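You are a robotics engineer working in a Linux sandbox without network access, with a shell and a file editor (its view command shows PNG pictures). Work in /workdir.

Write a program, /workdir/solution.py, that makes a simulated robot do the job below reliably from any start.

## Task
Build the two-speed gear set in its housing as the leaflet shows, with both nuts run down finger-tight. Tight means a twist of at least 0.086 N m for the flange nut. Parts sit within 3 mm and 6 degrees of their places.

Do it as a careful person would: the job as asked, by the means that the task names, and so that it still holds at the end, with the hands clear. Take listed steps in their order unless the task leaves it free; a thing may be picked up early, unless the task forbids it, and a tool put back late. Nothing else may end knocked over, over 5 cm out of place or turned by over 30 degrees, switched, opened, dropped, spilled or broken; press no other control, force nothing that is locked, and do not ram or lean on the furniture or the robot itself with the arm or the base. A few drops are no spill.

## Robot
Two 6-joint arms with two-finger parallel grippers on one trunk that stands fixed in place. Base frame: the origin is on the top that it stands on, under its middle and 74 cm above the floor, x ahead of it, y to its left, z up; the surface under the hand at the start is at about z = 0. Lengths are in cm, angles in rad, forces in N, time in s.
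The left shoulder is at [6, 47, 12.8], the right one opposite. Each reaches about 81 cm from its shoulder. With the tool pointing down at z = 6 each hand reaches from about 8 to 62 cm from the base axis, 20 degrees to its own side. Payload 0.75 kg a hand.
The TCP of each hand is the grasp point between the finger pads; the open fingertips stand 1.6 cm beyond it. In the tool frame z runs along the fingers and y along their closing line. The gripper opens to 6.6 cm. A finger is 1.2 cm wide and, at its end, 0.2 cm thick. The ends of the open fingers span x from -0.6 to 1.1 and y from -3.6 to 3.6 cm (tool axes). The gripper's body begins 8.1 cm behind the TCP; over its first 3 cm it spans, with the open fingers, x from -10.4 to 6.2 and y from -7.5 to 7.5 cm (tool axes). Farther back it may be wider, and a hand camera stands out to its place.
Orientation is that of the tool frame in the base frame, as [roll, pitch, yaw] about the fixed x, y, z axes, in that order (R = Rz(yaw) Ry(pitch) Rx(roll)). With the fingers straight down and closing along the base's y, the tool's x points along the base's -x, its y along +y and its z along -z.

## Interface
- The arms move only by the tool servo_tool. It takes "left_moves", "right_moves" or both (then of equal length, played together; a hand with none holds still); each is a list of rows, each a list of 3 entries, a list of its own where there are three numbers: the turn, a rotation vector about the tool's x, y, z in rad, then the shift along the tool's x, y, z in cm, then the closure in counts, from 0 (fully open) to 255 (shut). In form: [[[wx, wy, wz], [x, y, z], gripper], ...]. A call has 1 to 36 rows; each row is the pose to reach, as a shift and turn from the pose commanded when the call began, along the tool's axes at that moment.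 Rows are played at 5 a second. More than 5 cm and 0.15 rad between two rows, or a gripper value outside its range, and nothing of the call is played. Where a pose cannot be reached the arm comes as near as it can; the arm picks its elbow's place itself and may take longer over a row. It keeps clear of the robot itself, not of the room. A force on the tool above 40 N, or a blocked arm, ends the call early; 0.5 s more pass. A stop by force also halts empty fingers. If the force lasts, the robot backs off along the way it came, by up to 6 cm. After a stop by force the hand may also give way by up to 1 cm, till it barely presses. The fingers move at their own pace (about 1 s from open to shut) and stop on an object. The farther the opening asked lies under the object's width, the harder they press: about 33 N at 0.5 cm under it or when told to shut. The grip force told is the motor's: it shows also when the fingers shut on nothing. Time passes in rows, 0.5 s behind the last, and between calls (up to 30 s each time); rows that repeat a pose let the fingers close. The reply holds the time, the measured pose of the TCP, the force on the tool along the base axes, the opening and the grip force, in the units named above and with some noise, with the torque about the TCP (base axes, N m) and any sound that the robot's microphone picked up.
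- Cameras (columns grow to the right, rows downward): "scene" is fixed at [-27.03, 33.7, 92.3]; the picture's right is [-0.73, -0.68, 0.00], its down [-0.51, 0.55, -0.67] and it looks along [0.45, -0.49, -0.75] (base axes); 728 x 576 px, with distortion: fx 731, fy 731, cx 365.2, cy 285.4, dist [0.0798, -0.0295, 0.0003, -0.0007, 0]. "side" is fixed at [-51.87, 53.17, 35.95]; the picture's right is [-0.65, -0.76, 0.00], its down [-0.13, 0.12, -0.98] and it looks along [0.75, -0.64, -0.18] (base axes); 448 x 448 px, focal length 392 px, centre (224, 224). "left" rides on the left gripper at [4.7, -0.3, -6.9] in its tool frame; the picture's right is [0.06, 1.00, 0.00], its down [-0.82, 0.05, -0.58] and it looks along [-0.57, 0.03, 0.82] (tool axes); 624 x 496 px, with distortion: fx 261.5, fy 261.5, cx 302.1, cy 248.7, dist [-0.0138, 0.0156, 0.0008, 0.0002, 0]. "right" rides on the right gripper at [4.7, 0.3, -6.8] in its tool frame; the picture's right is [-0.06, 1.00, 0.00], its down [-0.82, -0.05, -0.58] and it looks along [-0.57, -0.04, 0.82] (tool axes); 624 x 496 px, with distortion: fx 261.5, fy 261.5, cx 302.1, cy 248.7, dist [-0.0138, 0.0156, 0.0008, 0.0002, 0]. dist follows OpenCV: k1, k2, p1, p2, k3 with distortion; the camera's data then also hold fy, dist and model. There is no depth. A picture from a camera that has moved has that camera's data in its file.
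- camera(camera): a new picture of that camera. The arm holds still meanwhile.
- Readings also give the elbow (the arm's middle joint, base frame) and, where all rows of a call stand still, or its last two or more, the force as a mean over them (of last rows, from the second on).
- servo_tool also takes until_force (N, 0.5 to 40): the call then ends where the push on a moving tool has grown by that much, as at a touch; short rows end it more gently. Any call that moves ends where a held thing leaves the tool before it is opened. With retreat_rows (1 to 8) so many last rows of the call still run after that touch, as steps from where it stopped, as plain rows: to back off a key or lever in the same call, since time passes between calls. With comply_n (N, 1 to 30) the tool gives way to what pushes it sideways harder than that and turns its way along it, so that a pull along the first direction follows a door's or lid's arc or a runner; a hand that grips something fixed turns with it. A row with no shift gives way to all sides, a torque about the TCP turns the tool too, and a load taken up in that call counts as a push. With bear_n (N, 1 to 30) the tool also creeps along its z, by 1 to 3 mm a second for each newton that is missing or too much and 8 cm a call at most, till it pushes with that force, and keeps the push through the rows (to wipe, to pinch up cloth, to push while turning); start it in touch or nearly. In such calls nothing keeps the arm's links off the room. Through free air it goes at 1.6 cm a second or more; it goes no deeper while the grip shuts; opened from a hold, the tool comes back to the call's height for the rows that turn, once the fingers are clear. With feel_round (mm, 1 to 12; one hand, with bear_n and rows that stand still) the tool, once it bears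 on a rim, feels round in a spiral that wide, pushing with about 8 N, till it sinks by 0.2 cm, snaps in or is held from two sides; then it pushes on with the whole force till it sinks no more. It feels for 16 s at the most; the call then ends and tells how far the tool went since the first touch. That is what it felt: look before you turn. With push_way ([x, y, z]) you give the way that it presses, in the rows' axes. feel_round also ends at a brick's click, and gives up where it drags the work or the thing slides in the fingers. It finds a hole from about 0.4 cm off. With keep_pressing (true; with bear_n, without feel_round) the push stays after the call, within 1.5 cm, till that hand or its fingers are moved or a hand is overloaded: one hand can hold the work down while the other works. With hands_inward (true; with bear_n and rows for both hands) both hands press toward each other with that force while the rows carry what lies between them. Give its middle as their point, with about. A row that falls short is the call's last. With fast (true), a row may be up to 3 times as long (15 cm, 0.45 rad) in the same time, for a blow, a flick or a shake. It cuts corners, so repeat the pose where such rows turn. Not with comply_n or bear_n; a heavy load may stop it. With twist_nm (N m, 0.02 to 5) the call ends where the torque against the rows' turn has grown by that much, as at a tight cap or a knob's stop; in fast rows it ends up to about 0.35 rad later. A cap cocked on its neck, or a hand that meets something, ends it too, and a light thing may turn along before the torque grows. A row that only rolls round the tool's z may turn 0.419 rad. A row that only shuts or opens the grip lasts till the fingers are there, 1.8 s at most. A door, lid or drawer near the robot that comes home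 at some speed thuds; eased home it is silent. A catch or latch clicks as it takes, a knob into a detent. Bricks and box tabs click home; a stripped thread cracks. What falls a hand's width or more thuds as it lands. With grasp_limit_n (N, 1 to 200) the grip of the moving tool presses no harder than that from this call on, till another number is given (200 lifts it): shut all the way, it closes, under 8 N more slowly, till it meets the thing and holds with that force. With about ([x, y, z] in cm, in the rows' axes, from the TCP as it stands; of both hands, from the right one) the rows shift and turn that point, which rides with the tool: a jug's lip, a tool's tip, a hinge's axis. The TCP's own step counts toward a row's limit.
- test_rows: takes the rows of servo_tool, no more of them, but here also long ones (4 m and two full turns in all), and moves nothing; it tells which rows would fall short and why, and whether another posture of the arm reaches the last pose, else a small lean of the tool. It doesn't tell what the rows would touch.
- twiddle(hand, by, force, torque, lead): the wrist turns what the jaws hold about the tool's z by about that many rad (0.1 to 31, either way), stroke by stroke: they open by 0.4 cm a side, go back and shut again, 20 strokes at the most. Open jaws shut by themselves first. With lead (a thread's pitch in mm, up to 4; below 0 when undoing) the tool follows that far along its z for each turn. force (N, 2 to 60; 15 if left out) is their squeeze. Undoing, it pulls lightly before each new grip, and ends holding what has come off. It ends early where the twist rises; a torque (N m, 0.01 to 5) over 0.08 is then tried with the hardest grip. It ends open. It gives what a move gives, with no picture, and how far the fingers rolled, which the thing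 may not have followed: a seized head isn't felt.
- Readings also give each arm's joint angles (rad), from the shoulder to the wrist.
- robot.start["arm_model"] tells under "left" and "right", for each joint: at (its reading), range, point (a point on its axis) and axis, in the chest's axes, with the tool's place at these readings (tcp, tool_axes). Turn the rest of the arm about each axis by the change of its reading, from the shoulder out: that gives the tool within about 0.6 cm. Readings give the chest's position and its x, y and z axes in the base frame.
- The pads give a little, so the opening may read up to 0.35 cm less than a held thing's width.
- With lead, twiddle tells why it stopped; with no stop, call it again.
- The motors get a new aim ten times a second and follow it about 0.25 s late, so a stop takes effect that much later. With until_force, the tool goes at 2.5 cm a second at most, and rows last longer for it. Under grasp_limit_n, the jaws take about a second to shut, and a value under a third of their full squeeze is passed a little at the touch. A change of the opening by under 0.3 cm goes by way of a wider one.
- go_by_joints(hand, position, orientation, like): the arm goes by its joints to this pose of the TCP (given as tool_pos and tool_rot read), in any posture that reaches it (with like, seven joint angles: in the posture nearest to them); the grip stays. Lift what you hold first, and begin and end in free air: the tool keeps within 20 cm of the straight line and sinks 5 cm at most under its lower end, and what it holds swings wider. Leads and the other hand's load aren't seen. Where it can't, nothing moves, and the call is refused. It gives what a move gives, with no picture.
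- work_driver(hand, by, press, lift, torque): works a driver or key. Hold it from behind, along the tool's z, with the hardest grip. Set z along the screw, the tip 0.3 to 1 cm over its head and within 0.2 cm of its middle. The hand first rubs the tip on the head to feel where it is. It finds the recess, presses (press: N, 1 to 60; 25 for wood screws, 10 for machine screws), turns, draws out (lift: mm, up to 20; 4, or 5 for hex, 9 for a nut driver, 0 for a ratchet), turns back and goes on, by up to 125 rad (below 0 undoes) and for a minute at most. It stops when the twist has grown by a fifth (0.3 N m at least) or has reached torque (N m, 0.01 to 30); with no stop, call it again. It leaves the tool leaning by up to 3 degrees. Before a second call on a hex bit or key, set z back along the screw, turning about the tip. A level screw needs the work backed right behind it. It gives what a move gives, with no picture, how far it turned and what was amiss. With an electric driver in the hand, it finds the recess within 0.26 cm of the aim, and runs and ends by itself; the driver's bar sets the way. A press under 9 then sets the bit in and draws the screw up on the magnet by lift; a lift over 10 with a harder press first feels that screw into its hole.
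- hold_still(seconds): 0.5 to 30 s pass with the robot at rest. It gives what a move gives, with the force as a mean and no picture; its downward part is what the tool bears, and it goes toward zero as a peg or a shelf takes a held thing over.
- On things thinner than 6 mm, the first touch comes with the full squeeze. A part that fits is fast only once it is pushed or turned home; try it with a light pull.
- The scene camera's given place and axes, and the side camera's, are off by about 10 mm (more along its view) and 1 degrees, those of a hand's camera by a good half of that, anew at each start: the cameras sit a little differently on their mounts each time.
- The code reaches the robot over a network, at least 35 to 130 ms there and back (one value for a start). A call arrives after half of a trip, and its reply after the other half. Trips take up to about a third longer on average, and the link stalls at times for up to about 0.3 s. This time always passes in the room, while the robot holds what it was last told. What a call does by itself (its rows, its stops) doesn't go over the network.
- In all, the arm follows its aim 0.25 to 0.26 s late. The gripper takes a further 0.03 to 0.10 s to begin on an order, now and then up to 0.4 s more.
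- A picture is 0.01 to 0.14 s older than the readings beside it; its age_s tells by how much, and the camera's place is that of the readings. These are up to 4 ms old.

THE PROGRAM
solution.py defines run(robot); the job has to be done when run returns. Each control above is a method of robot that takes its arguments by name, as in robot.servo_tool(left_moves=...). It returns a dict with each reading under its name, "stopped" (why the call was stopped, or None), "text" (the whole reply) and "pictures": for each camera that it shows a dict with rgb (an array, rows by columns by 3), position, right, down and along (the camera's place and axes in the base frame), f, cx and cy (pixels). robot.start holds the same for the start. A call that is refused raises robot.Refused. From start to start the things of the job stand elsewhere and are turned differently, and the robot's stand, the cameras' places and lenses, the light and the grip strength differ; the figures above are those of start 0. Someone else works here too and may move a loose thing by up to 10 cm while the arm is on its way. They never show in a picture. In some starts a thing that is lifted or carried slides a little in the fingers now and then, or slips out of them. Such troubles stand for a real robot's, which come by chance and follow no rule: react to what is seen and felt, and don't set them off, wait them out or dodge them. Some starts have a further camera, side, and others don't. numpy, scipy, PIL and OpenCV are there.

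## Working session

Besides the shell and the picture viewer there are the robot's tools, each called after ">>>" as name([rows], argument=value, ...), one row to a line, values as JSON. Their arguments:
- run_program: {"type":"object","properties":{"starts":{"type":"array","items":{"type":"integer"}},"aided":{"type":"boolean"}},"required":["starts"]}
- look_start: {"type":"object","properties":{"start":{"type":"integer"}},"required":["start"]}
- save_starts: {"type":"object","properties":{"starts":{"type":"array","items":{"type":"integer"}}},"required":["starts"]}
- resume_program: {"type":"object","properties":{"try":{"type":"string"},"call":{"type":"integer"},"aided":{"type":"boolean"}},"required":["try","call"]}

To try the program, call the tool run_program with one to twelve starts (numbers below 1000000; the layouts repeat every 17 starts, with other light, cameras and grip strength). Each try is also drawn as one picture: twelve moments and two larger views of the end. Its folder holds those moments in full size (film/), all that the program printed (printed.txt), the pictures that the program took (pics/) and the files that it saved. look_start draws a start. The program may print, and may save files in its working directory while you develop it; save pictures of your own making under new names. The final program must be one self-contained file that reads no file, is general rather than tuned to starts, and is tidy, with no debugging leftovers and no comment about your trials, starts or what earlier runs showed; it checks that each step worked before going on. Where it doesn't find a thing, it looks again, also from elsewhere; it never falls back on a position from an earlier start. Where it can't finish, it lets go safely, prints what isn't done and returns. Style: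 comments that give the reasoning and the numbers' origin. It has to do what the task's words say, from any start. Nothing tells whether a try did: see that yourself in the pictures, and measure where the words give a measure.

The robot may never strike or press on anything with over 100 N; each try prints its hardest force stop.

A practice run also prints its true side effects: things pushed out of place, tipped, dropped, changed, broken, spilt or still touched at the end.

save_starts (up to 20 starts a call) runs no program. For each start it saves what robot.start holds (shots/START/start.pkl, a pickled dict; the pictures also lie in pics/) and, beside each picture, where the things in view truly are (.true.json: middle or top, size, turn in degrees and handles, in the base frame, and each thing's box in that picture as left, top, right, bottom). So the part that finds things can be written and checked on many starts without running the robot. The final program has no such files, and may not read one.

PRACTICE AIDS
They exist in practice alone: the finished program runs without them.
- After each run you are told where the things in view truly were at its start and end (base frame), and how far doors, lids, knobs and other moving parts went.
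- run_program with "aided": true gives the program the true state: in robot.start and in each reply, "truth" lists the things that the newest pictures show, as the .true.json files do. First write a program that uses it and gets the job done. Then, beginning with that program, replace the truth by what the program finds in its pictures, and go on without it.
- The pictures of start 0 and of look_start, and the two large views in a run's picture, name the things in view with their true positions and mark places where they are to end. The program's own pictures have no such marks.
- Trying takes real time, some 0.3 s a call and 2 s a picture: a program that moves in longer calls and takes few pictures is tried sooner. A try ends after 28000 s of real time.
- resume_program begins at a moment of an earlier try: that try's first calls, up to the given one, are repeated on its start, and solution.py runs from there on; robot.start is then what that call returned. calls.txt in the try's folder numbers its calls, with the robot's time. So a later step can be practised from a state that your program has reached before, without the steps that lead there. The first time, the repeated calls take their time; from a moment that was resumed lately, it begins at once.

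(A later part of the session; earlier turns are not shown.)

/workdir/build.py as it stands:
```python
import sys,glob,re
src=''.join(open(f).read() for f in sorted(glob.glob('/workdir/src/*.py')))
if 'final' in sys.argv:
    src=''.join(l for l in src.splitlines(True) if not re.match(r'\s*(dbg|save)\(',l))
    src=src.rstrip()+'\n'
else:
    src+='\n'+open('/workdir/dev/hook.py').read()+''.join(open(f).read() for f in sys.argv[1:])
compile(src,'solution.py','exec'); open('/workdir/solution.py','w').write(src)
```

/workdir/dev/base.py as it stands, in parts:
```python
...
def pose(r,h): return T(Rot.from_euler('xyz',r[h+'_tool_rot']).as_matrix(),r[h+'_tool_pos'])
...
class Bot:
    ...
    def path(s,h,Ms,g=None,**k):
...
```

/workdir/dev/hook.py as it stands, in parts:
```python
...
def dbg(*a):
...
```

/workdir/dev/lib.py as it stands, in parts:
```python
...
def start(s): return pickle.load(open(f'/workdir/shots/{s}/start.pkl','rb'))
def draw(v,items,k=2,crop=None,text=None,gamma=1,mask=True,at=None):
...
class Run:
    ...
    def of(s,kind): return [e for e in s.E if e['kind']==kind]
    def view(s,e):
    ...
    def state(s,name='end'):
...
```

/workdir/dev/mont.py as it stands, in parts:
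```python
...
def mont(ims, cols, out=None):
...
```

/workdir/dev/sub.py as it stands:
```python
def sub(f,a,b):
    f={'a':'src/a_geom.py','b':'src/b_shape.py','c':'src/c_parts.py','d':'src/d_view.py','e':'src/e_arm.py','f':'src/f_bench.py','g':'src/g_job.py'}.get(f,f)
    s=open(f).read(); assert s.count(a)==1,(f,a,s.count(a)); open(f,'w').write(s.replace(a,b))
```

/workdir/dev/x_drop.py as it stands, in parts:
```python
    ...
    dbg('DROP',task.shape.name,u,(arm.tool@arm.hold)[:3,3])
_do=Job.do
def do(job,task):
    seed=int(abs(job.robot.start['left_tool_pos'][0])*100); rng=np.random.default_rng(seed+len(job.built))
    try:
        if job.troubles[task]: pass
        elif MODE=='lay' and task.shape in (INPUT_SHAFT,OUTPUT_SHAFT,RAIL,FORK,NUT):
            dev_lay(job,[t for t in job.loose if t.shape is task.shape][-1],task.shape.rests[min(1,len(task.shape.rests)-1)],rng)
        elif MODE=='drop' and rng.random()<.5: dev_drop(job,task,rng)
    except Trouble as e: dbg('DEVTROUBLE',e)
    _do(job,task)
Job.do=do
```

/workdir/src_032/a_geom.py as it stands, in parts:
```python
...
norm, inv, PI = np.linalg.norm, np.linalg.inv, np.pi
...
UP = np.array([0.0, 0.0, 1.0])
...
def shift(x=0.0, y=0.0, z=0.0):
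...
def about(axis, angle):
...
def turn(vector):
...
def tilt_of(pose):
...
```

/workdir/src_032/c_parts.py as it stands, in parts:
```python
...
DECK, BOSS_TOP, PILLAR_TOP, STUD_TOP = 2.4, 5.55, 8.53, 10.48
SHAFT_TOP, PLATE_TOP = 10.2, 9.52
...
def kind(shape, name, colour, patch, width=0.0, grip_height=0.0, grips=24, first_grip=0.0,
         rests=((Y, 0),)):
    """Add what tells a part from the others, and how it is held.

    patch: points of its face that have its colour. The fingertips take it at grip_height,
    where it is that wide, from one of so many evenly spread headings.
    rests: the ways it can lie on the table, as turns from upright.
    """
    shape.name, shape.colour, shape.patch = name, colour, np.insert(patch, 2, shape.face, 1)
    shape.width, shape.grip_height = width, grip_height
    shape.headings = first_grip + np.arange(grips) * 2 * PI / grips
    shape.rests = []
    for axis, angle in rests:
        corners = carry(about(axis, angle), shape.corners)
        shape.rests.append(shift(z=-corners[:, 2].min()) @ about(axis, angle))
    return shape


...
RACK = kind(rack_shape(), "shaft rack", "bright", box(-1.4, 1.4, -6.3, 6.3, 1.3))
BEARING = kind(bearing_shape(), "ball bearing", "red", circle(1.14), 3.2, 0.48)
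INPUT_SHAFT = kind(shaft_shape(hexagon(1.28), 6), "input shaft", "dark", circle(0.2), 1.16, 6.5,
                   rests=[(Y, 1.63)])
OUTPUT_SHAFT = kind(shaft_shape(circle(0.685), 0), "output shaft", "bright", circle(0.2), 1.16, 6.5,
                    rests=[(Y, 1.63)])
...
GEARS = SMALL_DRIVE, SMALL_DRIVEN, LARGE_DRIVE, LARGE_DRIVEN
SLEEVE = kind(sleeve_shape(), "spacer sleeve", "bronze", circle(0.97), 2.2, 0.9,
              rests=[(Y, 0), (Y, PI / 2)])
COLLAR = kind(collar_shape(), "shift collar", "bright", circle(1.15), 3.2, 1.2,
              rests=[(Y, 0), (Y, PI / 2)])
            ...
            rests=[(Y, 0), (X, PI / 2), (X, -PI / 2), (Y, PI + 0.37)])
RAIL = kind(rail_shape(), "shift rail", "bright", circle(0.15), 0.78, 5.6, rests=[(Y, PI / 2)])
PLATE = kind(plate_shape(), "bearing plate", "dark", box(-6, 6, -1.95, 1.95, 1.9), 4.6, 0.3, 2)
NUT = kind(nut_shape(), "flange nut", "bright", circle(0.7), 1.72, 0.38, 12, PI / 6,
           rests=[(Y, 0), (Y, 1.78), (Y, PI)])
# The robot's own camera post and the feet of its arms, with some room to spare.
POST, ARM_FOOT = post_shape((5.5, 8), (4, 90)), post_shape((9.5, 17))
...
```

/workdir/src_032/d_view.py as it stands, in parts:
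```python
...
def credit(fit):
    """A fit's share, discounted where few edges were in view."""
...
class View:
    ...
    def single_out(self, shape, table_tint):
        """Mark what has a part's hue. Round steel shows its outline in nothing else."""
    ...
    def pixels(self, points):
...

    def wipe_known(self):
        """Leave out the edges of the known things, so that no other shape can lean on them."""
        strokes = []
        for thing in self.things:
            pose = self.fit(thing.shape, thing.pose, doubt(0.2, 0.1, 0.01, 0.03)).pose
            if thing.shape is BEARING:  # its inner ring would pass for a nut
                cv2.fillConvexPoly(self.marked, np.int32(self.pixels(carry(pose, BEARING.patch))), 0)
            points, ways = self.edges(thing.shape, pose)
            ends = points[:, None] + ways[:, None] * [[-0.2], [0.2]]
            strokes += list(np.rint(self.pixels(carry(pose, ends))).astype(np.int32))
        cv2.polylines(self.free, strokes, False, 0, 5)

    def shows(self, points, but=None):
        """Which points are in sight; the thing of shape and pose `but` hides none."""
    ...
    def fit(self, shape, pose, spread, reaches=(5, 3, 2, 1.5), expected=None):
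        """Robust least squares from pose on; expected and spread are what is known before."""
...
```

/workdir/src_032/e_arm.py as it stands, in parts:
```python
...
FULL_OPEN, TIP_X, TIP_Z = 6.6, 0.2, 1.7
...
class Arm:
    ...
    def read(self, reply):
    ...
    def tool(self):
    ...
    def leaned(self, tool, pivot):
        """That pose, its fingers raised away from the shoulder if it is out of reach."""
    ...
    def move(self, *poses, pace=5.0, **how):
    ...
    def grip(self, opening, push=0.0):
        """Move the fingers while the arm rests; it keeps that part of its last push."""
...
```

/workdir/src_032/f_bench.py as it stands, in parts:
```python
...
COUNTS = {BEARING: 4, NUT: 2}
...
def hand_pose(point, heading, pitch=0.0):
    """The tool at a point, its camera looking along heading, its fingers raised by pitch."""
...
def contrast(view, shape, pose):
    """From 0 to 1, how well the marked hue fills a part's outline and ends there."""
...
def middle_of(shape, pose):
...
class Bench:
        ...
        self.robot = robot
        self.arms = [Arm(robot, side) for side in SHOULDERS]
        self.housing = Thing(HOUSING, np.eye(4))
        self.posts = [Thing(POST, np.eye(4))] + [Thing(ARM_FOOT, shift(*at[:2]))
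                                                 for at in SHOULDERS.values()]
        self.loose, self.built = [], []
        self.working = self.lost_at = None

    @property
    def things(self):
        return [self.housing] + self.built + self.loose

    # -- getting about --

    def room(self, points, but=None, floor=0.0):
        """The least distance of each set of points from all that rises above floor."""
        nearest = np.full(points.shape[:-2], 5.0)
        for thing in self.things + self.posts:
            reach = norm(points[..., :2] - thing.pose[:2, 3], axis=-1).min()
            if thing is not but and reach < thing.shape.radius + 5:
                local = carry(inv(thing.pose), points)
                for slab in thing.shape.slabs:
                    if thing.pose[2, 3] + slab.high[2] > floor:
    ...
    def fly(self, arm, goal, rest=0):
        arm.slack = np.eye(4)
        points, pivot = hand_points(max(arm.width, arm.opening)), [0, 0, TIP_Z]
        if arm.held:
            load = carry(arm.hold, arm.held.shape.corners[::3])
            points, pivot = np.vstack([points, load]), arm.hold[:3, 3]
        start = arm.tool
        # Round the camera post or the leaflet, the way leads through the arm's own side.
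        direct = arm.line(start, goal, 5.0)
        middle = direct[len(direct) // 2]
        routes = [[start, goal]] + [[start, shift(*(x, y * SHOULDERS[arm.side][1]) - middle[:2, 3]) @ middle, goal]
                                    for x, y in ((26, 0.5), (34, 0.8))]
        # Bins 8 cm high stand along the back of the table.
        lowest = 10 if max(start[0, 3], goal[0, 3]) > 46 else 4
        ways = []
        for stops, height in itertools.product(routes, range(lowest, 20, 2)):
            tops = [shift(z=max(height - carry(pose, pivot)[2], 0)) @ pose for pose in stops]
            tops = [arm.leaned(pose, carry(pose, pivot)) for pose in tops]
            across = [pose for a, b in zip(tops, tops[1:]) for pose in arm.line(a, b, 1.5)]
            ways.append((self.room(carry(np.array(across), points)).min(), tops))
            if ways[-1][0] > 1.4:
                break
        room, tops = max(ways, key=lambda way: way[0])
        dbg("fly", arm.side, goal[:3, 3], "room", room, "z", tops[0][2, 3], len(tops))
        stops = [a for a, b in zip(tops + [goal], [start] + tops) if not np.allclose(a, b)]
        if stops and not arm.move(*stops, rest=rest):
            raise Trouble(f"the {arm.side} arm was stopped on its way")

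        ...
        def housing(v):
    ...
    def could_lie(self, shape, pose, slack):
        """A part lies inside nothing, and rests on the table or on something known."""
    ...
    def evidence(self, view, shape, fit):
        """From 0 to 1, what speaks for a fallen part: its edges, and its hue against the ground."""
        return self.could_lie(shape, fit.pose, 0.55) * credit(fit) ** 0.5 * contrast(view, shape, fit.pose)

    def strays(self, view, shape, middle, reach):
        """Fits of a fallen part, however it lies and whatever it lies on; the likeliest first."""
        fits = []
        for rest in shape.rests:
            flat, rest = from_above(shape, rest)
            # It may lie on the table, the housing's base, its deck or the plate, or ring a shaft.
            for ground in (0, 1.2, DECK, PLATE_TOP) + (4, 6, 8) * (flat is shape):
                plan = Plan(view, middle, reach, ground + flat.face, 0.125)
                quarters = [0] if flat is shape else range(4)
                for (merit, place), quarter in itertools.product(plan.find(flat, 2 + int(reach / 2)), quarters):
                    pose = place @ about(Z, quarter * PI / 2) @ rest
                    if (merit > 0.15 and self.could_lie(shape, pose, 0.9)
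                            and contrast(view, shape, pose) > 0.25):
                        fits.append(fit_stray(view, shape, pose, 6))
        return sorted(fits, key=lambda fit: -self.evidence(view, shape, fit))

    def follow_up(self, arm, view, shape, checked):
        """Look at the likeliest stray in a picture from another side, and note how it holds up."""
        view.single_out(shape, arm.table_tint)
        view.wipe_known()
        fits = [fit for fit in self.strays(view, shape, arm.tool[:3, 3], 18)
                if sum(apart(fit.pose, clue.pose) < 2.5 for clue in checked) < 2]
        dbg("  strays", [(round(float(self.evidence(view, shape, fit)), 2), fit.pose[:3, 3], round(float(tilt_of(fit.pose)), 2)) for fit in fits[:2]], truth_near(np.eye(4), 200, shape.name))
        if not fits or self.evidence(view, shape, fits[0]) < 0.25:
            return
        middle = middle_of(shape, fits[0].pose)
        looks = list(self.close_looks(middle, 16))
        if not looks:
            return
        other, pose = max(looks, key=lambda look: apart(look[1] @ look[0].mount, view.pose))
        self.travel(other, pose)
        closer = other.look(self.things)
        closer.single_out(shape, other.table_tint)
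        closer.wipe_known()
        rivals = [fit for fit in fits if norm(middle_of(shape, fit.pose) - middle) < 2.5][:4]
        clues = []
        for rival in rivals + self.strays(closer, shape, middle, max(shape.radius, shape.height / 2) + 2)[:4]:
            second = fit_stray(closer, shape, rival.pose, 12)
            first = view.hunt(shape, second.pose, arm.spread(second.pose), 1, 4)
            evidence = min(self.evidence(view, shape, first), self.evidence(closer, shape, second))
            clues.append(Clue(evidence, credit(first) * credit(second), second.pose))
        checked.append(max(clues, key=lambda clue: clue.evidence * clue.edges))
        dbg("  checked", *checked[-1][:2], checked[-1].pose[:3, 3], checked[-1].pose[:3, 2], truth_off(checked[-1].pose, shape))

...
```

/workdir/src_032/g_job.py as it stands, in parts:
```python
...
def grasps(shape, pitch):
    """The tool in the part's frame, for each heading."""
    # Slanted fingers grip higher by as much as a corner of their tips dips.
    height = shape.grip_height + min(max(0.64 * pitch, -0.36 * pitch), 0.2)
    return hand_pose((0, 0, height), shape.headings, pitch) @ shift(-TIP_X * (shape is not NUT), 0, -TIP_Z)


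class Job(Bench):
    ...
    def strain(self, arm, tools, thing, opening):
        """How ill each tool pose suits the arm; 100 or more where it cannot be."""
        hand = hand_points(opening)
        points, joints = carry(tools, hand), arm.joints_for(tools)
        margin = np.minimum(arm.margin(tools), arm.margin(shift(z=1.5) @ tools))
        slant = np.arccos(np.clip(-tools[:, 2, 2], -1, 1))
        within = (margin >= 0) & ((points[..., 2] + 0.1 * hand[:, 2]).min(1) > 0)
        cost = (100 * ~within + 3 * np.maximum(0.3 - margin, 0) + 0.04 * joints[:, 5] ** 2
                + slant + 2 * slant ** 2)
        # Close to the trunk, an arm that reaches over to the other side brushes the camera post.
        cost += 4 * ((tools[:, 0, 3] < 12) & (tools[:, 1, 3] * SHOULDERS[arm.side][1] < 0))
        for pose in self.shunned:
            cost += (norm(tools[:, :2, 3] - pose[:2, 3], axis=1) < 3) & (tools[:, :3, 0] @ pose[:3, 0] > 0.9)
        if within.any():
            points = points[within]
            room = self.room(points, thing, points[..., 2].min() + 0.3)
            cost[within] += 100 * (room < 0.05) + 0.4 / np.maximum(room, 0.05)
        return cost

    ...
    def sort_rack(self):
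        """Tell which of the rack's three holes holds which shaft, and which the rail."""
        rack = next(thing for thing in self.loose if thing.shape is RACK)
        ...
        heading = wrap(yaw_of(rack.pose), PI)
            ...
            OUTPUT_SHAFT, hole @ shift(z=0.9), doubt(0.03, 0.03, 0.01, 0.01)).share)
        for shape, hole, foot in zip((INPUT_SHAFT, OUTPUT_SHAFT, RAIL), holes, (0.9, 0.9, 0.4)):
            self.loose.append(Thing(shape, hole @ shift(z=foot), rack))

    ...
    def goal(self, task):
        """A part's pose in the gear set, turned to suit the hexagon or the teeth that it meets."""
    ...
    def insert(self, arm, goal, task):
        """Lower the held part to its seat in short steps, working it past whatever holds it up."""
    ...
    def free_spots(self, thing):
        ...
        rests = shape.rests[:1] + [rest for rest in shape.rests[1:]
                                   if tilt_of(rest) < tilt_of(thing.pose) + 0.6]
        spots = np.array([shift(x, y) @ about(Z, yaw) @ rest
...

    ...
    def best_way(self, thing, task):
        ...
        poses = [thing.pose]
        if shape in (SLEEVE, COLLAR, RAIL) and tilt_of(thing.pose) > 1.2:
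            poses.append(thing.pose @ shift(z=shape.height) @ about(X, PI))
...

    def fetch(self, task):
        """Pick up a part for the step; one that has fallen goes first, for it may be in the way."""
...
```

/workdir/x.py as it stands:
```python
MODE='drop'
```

```bash
cd /workdir && W=230 ./lg 033_start69 | awk -F'[][ ]' '($2>=170 && $2<=185) || ($2>=247 && $2<=259) || ($2>=269 && $2<=302)' | grep -v -E " fly | sight|bring|grasp off"; C=3 python dev/show.py 033_start69 0.85 0 172r 174r 176r 178r 274r 277r
```

```text
[170 392s] examine [(0.11, 134, ([ 0.06, 0.04, -0. , -0.01, -0.01, -0. ]))]
[170 392s] GONE
[172 394s] strays [(0.34, ([38.85, 26.39, 1.06]), 1.63), (0.31, ([37.76, 26.4 , 2.28]), 1.63)] ['output shaft [41.4, 28.7] z[0.5, 2.9] tilt90 yaw-51.0']
[174 405s] checked 0.236 0.161 [38.5 25.8 2.1] [0.7 0.7 -0.1] ERR [1.3 -1.2 1.4] tilt90 yaw0
[176 414s] strays [(0.53, ([38.17, 26.07, 2.07]), 1.6), (0.49, ([38.16, 26.04, 2.27]), 1.63)] ['output shaft [41.4, 28.7] z[0.5, 2.9] tilt90 yaw-51.0']
[179 429s] checked 0.26 0.176 [38.0 26.6 2.5] [0.8 0.6 -0.2] ERR [-0.5 1.6 0.3] tilt90 yaw0
[181 439s] strays [(0.17, ([50.14, 27.18, 10.6 ]), 1.63), (0.14, ([49.7 , 27.52, 2.27]), 1.63)] ['output shaft [41.4, 28.7] z[0.5, 2.9] tilt90 yaw-51.0']
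[183 452s] strays [(0.31, ([45.41, 31.6 , 0.45]), 1.18), (0.23, ([41.16, 24.75, 3.46]), 1.63)] ['output shaft [41.4, 28.7] z[0.5, 2.9] tilt90 yaw-51.0']
[185 467s] checked 0.149 0.147 [37.8 27.4 3.3] [0.8 0.4 -0.3] ERR [-1.7 4.9 3.1] tilt90 yaw0
[247 741s] strays [(0.2, ([50.75, -7.89, 2.26]), 1.63), (0.0, ([ 52.82, -10.85, 1.07]), 1.63)] ['output shaft [41.4, 28.7] z[0.5, 2.9] tilt90 yaw-51.0']
[247 741s] TROUBLE not found: output shaft ['output shaft [41.4, 28.7] z[0.5, 2.9] tilt90 yaw-51.0']
[250 752s] strays [(0.37, ([38.87, 26.38, 1.06]), 1.63), (0.16, ([42.5 , 28.67, 1.07]), 1.63)] ['output shaft [41.4, 28.7] z[0.5, 2.9] tilt90 yaw-51.0']
[252 764s] checked 0.316 0.195 [38.3 26.1 2.1] [0.8 0.6 -0.1] ERR [0.6 -0.1 1.3] tilt90 yaw0
[254 772s] strays [(0.51, ([38.62, 26.62, 1.05]), 1.63), (0.47, ([38.19, 26.04, 2.27]), 1.63)] ['output shaft [41.4, 28.7] z[0.5, 2.9] tilt90 yaw-51.0']
[257 786s] checked 0.155 0.175 [45.8 26.9 3.9] [0.1 -0.9 -0.3] ERR [50.1 -56.3 7.9] tilt90 yaw0
[259 794s] strays [(0.36, ([37.92, 26.54, 2.22]), 1.63), (0.36, ([37.89, 26.59, 2.35]), 1.66)] ['output shaft [41.4, 28.7] z[0.5, 2.9] tilt90 yaw-51.0']
[270 845s] strays [(0.19, ([17.29, 44.86, 1.06]), 1.63), (0.15, ([20.01, 11.86, 2.27]), 1.63)] ['output shaft [41.4, 28.7] z[0.5, 2.9] tilt90 yaw-51.0']
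[272 855s] strays [(0.18, ([33.72, 16.12, 2.27]), 1.63), (0.16, ([21.5 , 16.86, 1.06]), 1.63)] ['output shaft [41.4, 28.7] z[0.5, 2.9] tilt90 yaw-51.0']
[272 855s] STEP output shaft left 5.139 pitch 0.92 place 14.588
[274 888s] examine [(0.66, 137, ([ 1.02, 0.45, -0.14, 0.04, 0.01, -0. ]))]
[275 890s] >> servo_tool ['stopped in row 8 (left hand): the force on the tool passed its limit at 45 N (the readings are from after the stop); the commanded pose is now the measured one']
[275 890s] TROUBLE the hand was stopped on its way down to the output shaft ['output shaft [41.4, 28.7] z[0.5, 2.9] tilt90 yaw-51.0']
[275 890s] RELAY 6.828 1.998 4.765 left [22.0 32.0] 1.63 1.571
[277 915s] examine [(0.44, 103, ([ 0.23, -0.32, 0.07, -0.01, -0.03, -0. ]))]
[279 918s] examine [(0.39, 109, ([-0.17, -0.06, 0.51, 0. , -0. , -0. ]))]
[281 920s] gripped 1.06 [-0.7 -0.7 0.8 -1.4 -2.4 -4.3]
[286 929s] STEP output shaft left 4.773 pitch 0.92 place 14.588
[288 953s] examine [(0.56, 139, ([ 0.31, 0.75, -0.22, 0.04, -0.02, 0. ]))]
[290 955s] examine [(0.53, 138, ([ 0.02, -0.09, -0.04, 0. , 0. , 0. ]))]
[291 957s] gripped 1.08 [-0.9 -3.2 -0.6 -4.9 1.6 -1.2]
[294 964s] held 0.759 116 [1.6 -2.2 -1.2 -29.2 -28.2 -0.2] 1.06 ERR [-2.1 0.1 0.7] tilt1 yaw0
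[294 964s] held 0.75 116 [1.7 -2.2 -1.2 -29.8 -29.4 -0.2] 1.06 ERR [-2.2 0.1 0.7] tilt1 yaw0
[296 966s] held 0.793 116 [0.1 -0.1 0.0 -2.5 -1.1 -0.0] 1.06 ERR [-1.7 -0.3 0.6] tilt1 yaw0
[299 969s] held 0.75 108 [-0.1 0.1 -0.1 2.3 10.8 0.3] 1.06 ERR [-1.5 -0.3 0.2] tilt1 yaw0
[302 972s] seated 0.841 82 [-0.2 -0.3 0.5 6.0 -5.1 2089.3] ERR [-1.3 -0.3 0.5] tilt0 yaw0
[302 972s] TRUTH ['output shaft [26.0, 3.0] z[2.0, 10.2] tilt0 yaw-67.0']
[302 972s] STATE 4
[302 972s] STEP small drive gear left 0.4 pitch 0.0 place -75.998Traceback (most recent call last):
  File "/workdir/dev/show.py", line 7, in <module>
    n=[p for p in R.pics if p.startswith(a+'_')][0]
      ~~~~~~~~~~~~~~~~~~~~~~~~~~~~~~~~~~~~~~~~~~^^^
IndexError: list index out of range
```

View /workdir/v/a.png

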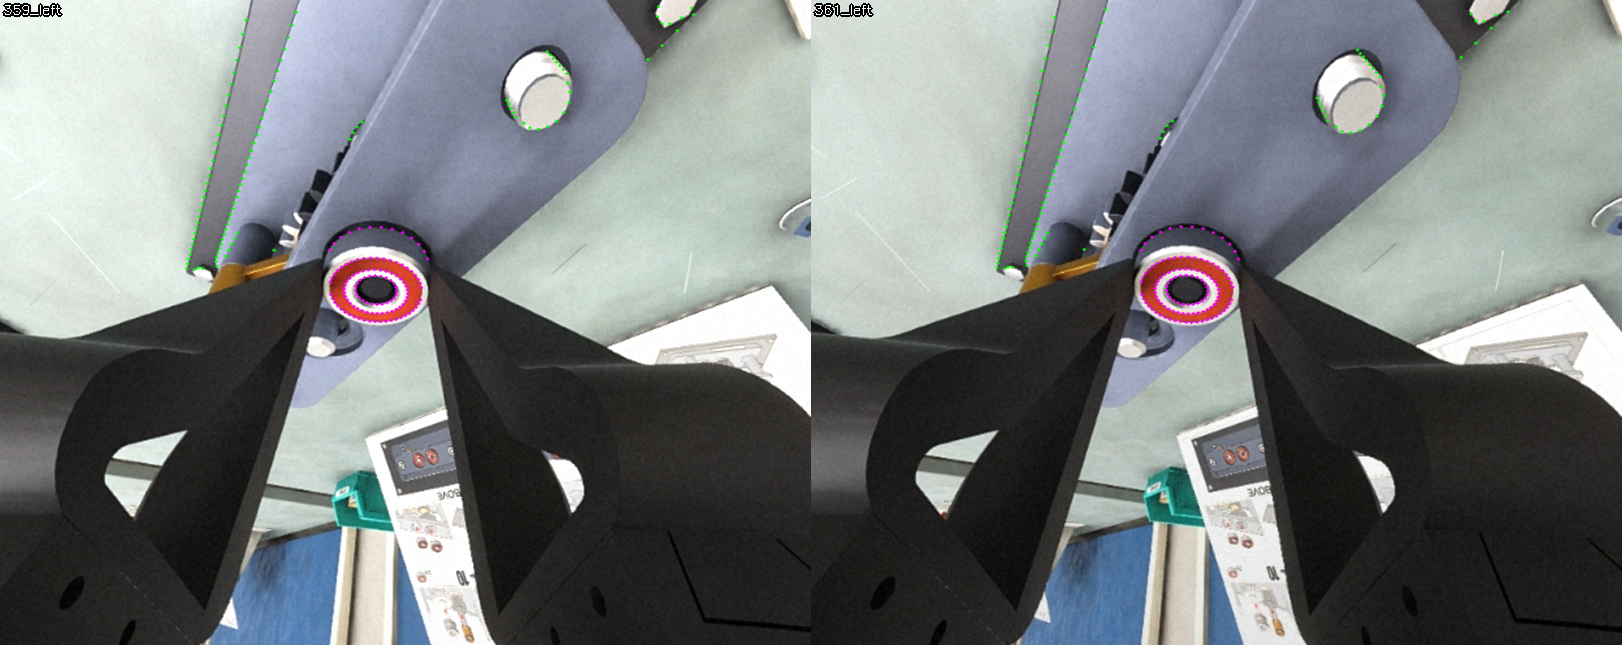

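```bash
cd /workdir && sed -i "s/    n=\[p for p in R.pics if p.startswith(a+'_')\]\[0\]/    n=min(R.pics,key=lambda p:abs(int(p.split('_')[0])-int(a)-.1))/" dev/show.py && C=3 python dev/show.py 033_start69 0.85 0 172r 174r 176r 179r 274r 277r
```

```text
(no output)
```

View /workdir/v/a.png

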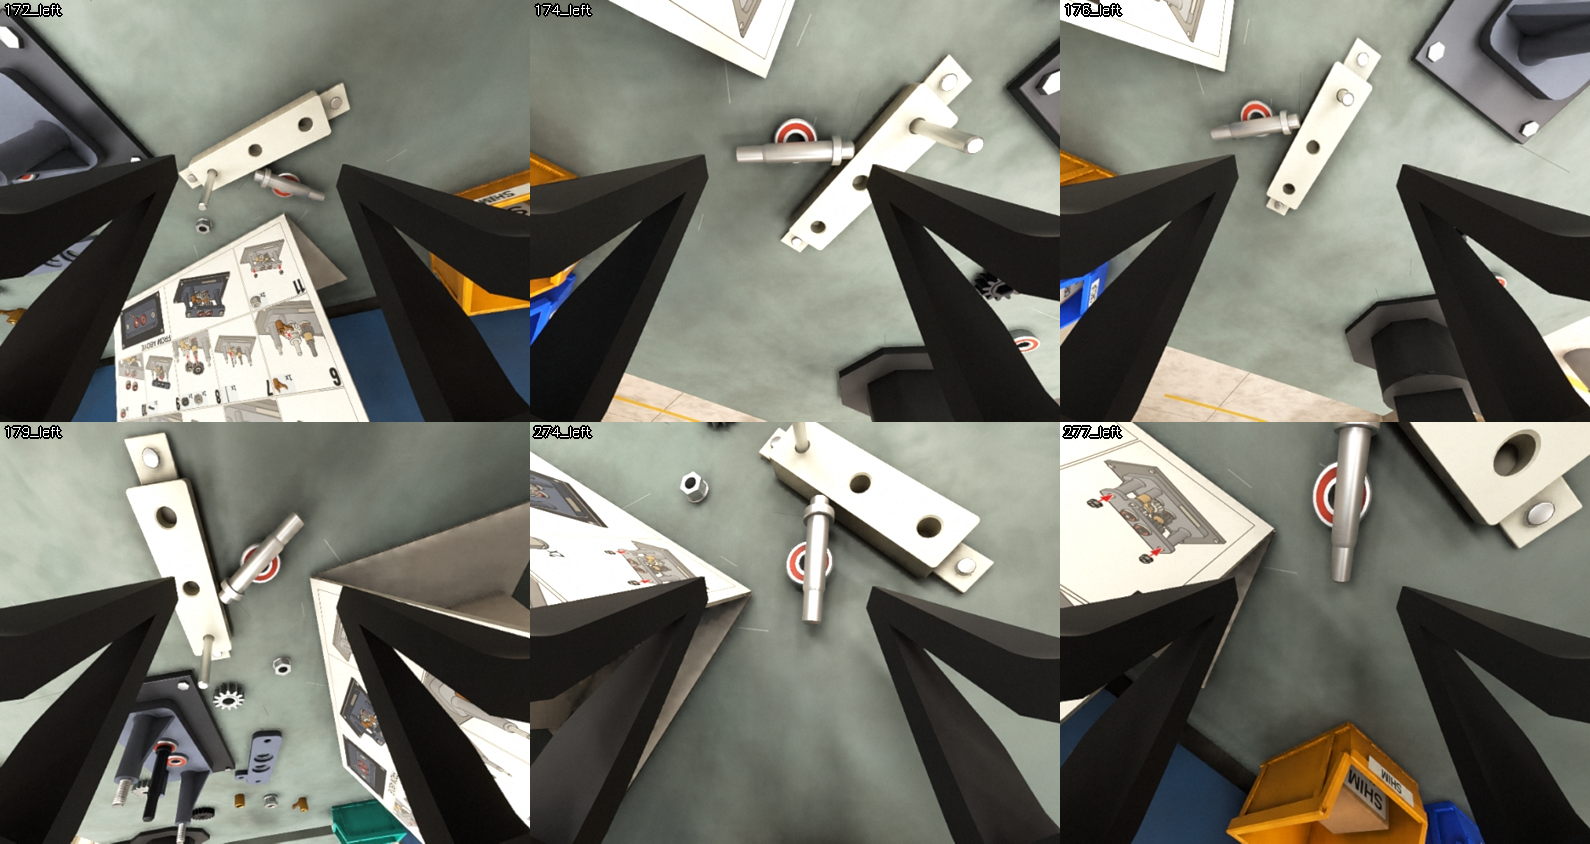

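```bash
cd /workdir && python - <<'E'
exec(open('dev/sub.py').read())
sub('d','''    def wipe_known(self):
        """Leave out the edges of the known things, so that no other shape can lean on them."""
''','''    def wipe_known(self, sought):
        """Leave out the edges of the known things, so that the sought shape cannot lean on them."""
''')
sub('d','''            if thing.shape is BEARING:  # its inner ring would pass for a nut''','''            if sought is NUT and thing.shape is BEARING:  # its inner ring would pass for one''')
s=open('src/f_bench.py').read().replace('wipe_known()','wipe_known(shape)'); open('src/f_bench.py','w').write(s)
sub('f','''            # It may lie on the table, the housing's base, its deck or the plate, or ring a shaft.
            for ground in (0, 1.2, DECK, PLATE_TOP) + (4, 6, 8) * (flat is shape):
''','''            # It may lie on the table, on something flat, the rack, the deck or the plate, or ring a shaft.
            grounds = (0, 1, RACK.height, DECK) + (PLATE_TOP,) * (shape in (BEARING, NUT))
            for ground in grounds + (4, 6, 8) * (flat is shape and shape not in RODS):
''')
sub('f','''        # Bins 8 cm high stand along the back of the table.
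        lowest = 10 if max(start[0, 3], goal[0, 3]) > 46 else 4
''','''        lowest = 10 if max(start[0, 3], goal[0, 3]) > self.bins - 11 else 4
''')
sub('f','''    # -- getting about --
''','''    @property
    def bins(self):
        """From this x on, bins 8 cm high may stand along the back of the table."""
        return self.housing.pose[0, 3] + 26

    # -- getting about --
''')
sub('g','''            cost[within] += 100 * (room < 0.05) + 0.4 / np.maximum(room, 0.05)
''','''            in_bins = np.minimum(points[..., 0] - self.bins, 8.5 - points[..., 2])[:, hand[:, 2] < -6]
            cost[within] += 100 * (room < 0.05) + 0.4 / np.maximum(room, 0.05) + 2 * in_bins.max(1, initial=0)
''')
sub('g','''    return hand_pose((0, 0, height), shape.headings, pitch) @ shift(-TIP_X * (shape is not NUT), 0, -TIP_Z)
''','''    # On a lying part the tips reach past its axis, as far as the table lets them, or it pops out.
    past = np.clip(shape.width / 2 - 0.1 - 0.63 * abs(np.cos(pitch)), 0, 0.5) * (pitch > 0.7)
    return (about(Z, shape.headings) @ hand_pose((past, 0, height), 0.0, pitch)
            @ shift(-TIP_X * (shape is not NUT), 0, -TIP_Z))
''')
sub('c','''         rests=((Y, 0),)):''','''         rests=((Y, 0), (Y, PI / 2))):''')
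s=open('src/c_parts.py').read()
s=s.replace('rests=[(Y, 1.63)]','rests=[(Y, 1.63), (Y, 0)]').replace('''0.9,
              rests=[(Y, 0), (Y, PI / 2)])''','0.9)').replace('''1.2,
              rests=[(Y, 0), (Y, PI / 2)])''','1.2)').replace('0.78, 5.6, rests=[(Y, PI / 2)])','0.78, 5.6,\n            rests=[(Y, PI / 2), (Y, 0)])').replace('4.6, 0.3, 2)','4.6, 0.3, 2,\n             rests=[(Y, 0)])')
s=s.replace("# The robot's own camera post","RODS = INPUT_SHAFT, OUTPUT_SHAFT, RAIL\n# The robot's own camera post")
open('src/c_parts.py','w').write(s)
sub('g','zip((INPUT_SHAFT, OUTPUT_SHAFT, RAIL), holes','zip(RODS, holes')
sub('g','''                                   if tilt_of(rest) < tilt_of(thing.pose) + 0.6]''','''                                   if 0 < tilt_of(rest) < tilt_of(thing.pose) + 0.6]''')
sub('g','''        if shape in (SLEEVE, COLLAR, RAIL) and''','''        if shape in GEARS + (BEARING, SLEEVE, COLLAR, RAIL) and''')
E
cat > dev/stray.py <<'E'
# stray.py RUN state SHAPE id...
import sys; sys.path.insert(0,'/workdir/dev')
exec(open('/workdir/dev/lib.py').read())
ims=[]
for spec in ' '.join(sys.argv[1:]).split(','):
    run,k,name,*ids=spec.split(); R=Run(run); j=R.state(k); shape=globals()[name]
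    if shape not in COUNTS: j.loose=[t for t in j.loose if t.shape is not shape]
    for i in ids:
        e=min(R.of('look'),key=lambda e:abs(e['call']-int(i))); v=R.view(e); v.things=j.things; arm=[a for a in j.arms if a.side==e['side']][0]
        T=[c['reply']['truth'] for c in R.of('call') if c['call']<=e['call'] and c['reply'].get('truth')][-1]
        t=time.time(); v.single_out(shape,arm.table_tint); v.wipe_known(shape); fits=j.strays(v,shape,e['tool'][:3,3],18)
        print(R.name,e['view'],'%.0fs'%(time.time()-t),[(round(float(j.evidence(v,shape,f)),2),round(float(f.share),2),middle_of(shape,f.pose).round(1).tolist(),int(np.degrees(tilt_of(f.pose)))) for f in fits[:2]],[(t['centre'],t['tilt']) for t in T if shape.name in t['name']])
        T=[t for t in T if shape.name in t['name']]
        if T:
            at=v.pixels(np.array(T[0]['centre']))
            ims.append(draw(v,[(shape,f.pose) for f in fits[:1]] or [(shape,np.eye(4))],2,300,e['view'],at=at))
            ims.append(cv2.cvtColor(cv2.resize(cv2.getRectSubPix(np.uint8(255*np.nan_to_num(v.marked,nan=.4)),(150,150),tuple(map(float,np.clip(at,0,[622,494])))),(300,300)),cv2.COLOR_GRAY2BGR))
mont(ims,6,'/workdir/v/a.png')
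E
python dev/stray.py 033_start69 3 OUTPUT_SHAFT 172 174 179, 033_start69 4 SMALL_DRIVE 314 316 320, 033_start70 3 OUTPUT_SHAFT 152 158 160,033_start78 3 OUTPUT_SHAFT 174 176 182
```

```text
033_start69 172_left 9s [(0.42, 0.54, [41.1, 28.8, 1.9], 93), (0.38, 0.57, [40.6, 28.9, 2.6], 93)] [([41.4, 28.7, 1.7], 90)]
033_start69 174_left 11s [(0.52, 0.65, [41.5, 28.6, 1.7], 94), (0.52, 0.65, [41.4, 28.7, 1.8], 93)] [([41.4, 28.7, 1.7], 90)]
033_start69 179_left 10s [(0.38, 0.6, [41.2, 29.1, 2.1], 106), (0.38, 0.59, [41.2, 29.1, 2.1], 105)] [([41.4, 28.7, 1.7], 90)]
033_start69 314_left 4s [] [([23.8, 12.3, 4.3], 90)]
033_start69 316_left 4s [(0.1, 0.17, [30.3, 10.9, 2.5], 0), (0.09, 0.16, [30.7, 10.5, 2.8], 89)] [([23.8, 12.3, 4.3], 90)]
033_start69 319_left 4s [(0.09, 0.14, [31.0, 17.6, 2.5], 0)] [([23.8, 12.3, 4.3], 90)]
033_start70 152_left 6s [(0.15, 0.38, [36.8, 8.4, 2.6], 93), (0.0, 0.33, [34.6, 13.5, 3.2], 93)] [([28.8, -3.9, 6.5], 0)]
033_start70 157_left 8s [(0.19, 0.57, [37.3, 12.9, 1.8], 93), (0.15, 0.41, [36.3, 13.0, 2.6], 93)] [([28.8, -3.9, 6.5], 0)]
033_start70 159_left 7s [(0.16, 0.41, [26.1, 1.2, 1.8], 93), (0.14, 0.37, [30.7, 0.6, 2.6], 93)] [([28.8, -3.9, 6.5], 0)]
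033_start78 174_left 7s [(0.15, 0.38, [43.1, 25.9, 0.8], 93), (0.14, 0.56, [43.1, 22.6, 0.8], 93)] [([33.7, 4.8, 6.5], 0)]
033_start78 176_left 8s [(0.19, 0.42, [53.2, 20.4, 1.8], 93), (0.16, 0.18, [52.8, 18.2, 2.6], 93)] [([33.7, 4.8, 6.5], 0)]
033_start78 181_left 11s [(0.21, 0.34, [52.0, 5.6, 2.6], 93), (0.19, 0.29, [52.6, 4.7, 1.8], 93)] [([33.7, 4.8, 6.5], 0)]
```

View /workdir/v/a.png

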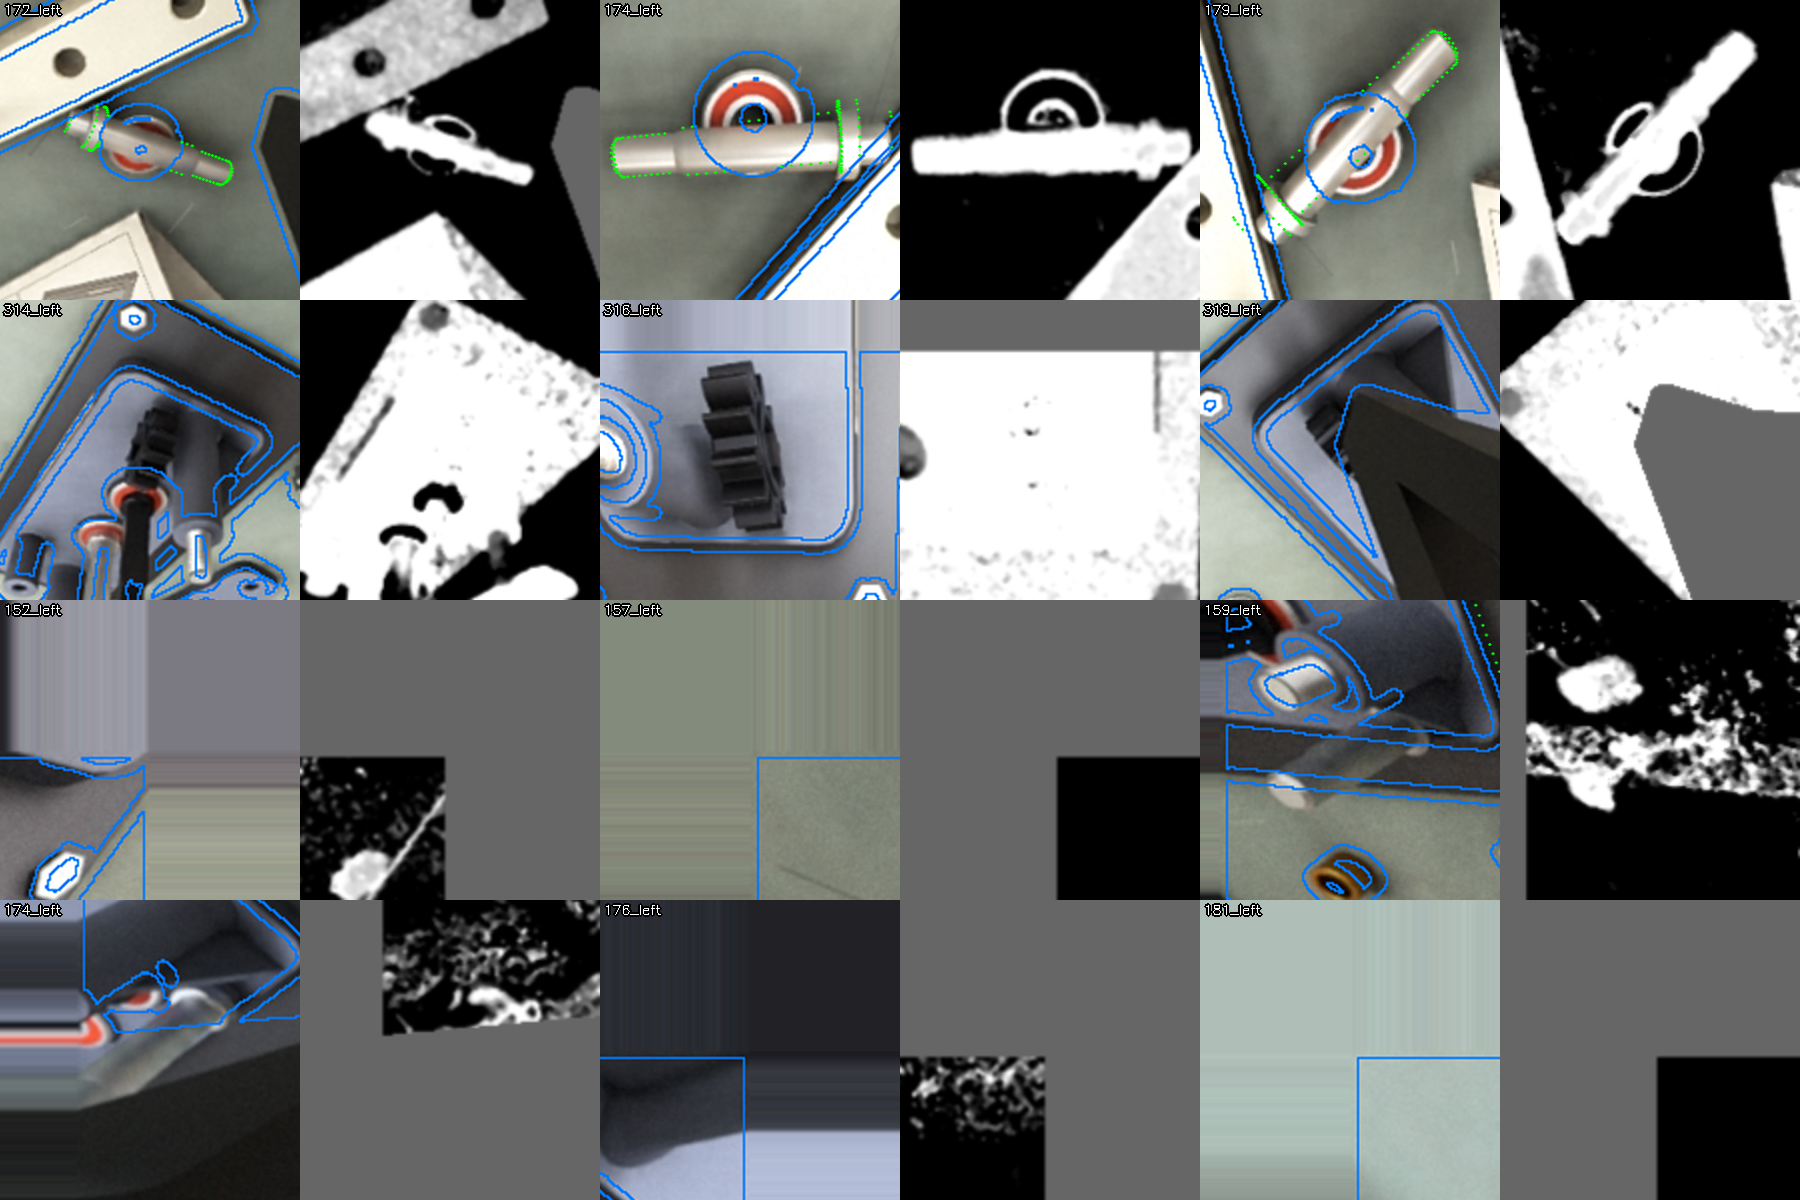

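```bash
cd /workdir && python - <<'E'
exec(open('dev/sub.py').read())
sub('f','''        return self.could_lie(shape, fit.pose, 0.55) * credit(fit) ** 0.5 * contrast(view, shape, fit.pose)
''','''        by_hue = credit(fit) ** 0.5 * contrast(view, shape, fit.pose)
        # Hue fails on ground of the same colour, and on upright steel, which mirrors the table.
        by_edges = 2 * (credit(fit) - 0.38) * (tilt_of(fit.pose) < 0.1 and shape is not NUT)
        return self.could_lie(shape, fit.pose, 0.55) * max(by_hue, by_edges)
''')
sub('f','''                            and contrast(view, shape, pose) > 0.25):''','''                            and (flat is shape and merit > 0.25 or contrast(view, shape, pose) > 0.25)):''')
sub('dev/stray.py','''    for i in ids:
''','''    if ids[0]=='auto':
        T=[c['reply']['truth'] for c in R.of('call') if c['call']<=int(ids[1]) and c['reply'].get('truth')]; c=np.array([t for u in T for t in u if shape.name in t['name']][-1]['centre'])
        ids=[e['call'] for e in R.of('look') if int(ids[1])<=e['call']<=int(ids[2]) and norm(e['tool'][:2,3]-c[:2])<18 and R.view(e).shows(c+np.outer([-.5,.5],UP*shape.height)).all()][:int(ids[3])]
    for i in ids:
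''')
sub('dev/stray.py','''            ims.append(cv2.cvtColor''','''            if os.environ.get('M'): ims.append(cv2.cvtColor''')
E
python dev/stray.py 033_start70 3 OUTPUT_SHAFT auto 150 225 5,033_start78 3 OUTPUT_SHAFT auto 174 239 5, 033_start78 3 RAIL auto 174 239 4, 033_start71 2 OUTPUT_SHAFT auto 97 130 4
```

```text
033_start78 196_left 15s [(0.2, 0.52, [33.1, 0.8, 3.2], 93), (0.2, 0.35, [28.6, 12.2, 2.6], 93)] [([33.7, 4.8, 6.5], 0)]
033_start78 174_left 11s [(0.37, 0.76, [40.8, 17.9, 5.8], 0), (0.07, 0.55, [39.1, 27.6, 5.6], 12)] [([41.0, 17.5, 3.8], 0)]
033_start78 176_left 10s [(0.61, 0.82, [41.1, 17.4, 5.1], 0), (0.61, 0.82, [41.1, 17.4, 5.1], 0)] [([41.0, 17.5, 3.8], 0)]
033_start78 179_left 11s [(0.46, 0.86, [41.1, 18.7, 5.2], 0), (0.38, 0.82, [41.1, 19.2, 5.8], 0)] [([41.0, 17.5, 3.8], 0)]
033_start78 181_left 11s [(0.12, 0.86, [40.9, 17.5, 5.1], 9), (0.12, 0.87, [41.0, 17.5, 4.9], 8)] [([41.0, 17.5, 3.8], 0)]
033_start71 97_left 13s [(0.48, 0.69, [35.8, 27.5, 5.1], 0), (0.48, 0.69, [35.8, 27.5, 5.1], 0)] [([36.0, 27.5, 5.0], 0)]
033_start71 99_left 13s [(0.62, 0.77, [35.8, 27.4, 5.0], 0), (0.59, 0.76, [35.8, 27.5, 5.1], 0)] [([36.0, 27.5, 5.0], 0)]
033_start71 108_left 13s [(0.55, 0.73, [35.8, 27.5, 5.1], 0), (0.55, 0.73, [35.8, 27.5, 5.1], 0)] [([36.0, 27.5, 5.0], 0)]
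033_start71 110_left 16s [(0.67, 0.8, [35.7, 27.4, 5.0], 0), (0.66, 0.8, [35.7, 27.4, 5.0], 0)] [([36.0, 27.5, 5.0], 0)]
```

View /workdir/v/a.png

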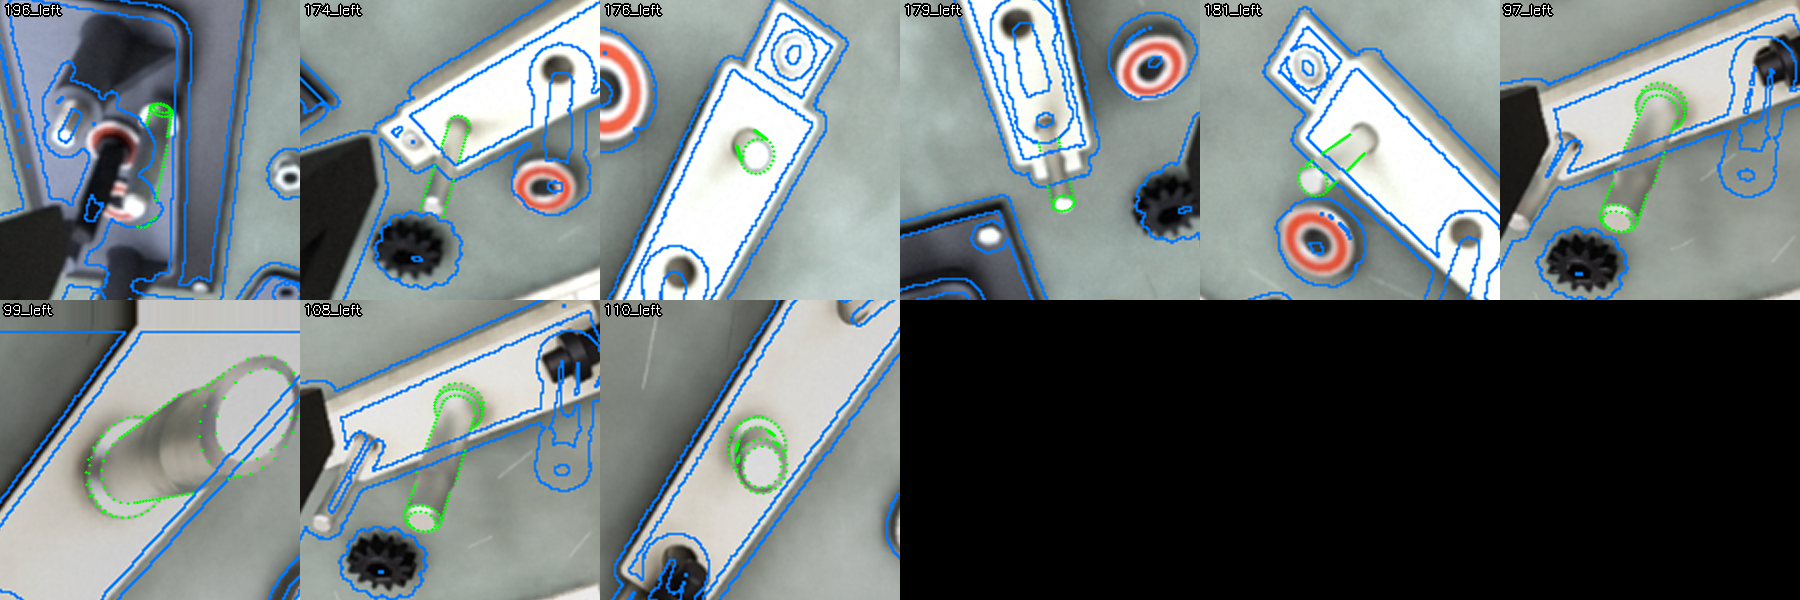

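```bash
cd /workdir && python - <<'E'
exec(open('dev/sub.py').read())
sub('dev/x_drop.py','''_do=Job.do
''','''def dev_lift(job,task,rng):
    m=job.fetch(task); arm=m.arm; c=shift(*arm.tool[:3,3])
    pose=shift(*rng.normal(0,.25,2),rng.uniform(0.5,8))@c@turn(rng.normal(0,.05,3))@inv(c)@arm.tool
    arm.move(arm.leaned(pose,pose[:3,3]))
    arm.grip(min(task.shape.width+.6,6.6)); arm.move(shift(z=3)@arm.tool); arm.grip(0)
    dbg('DROP',task.shape.name,(pose@arm.hold)[:3,3])
_do=Job.do
''')
sub('dev/x_drop.py','''    except Trouble as e: dbg('DEVTROUBLE',e)
    _do(job,task)
''','''        elif MODE=='lift' and (task.shape not in GEARS+(BEARING,) or rng.random()<.2): dev_lift(job,task,rng)
    except Trouble as e: dbg('DEVTROUBLE',e)
    try: _do(job,task)
    except Trouble as e:
        if 'not found' in str(e): job.troubles[task]=9
        raise
''')
E
echo "MODE='lift'" > x.py && python build.py dev/x_drop.py x.py
```

```text
(no output)
```

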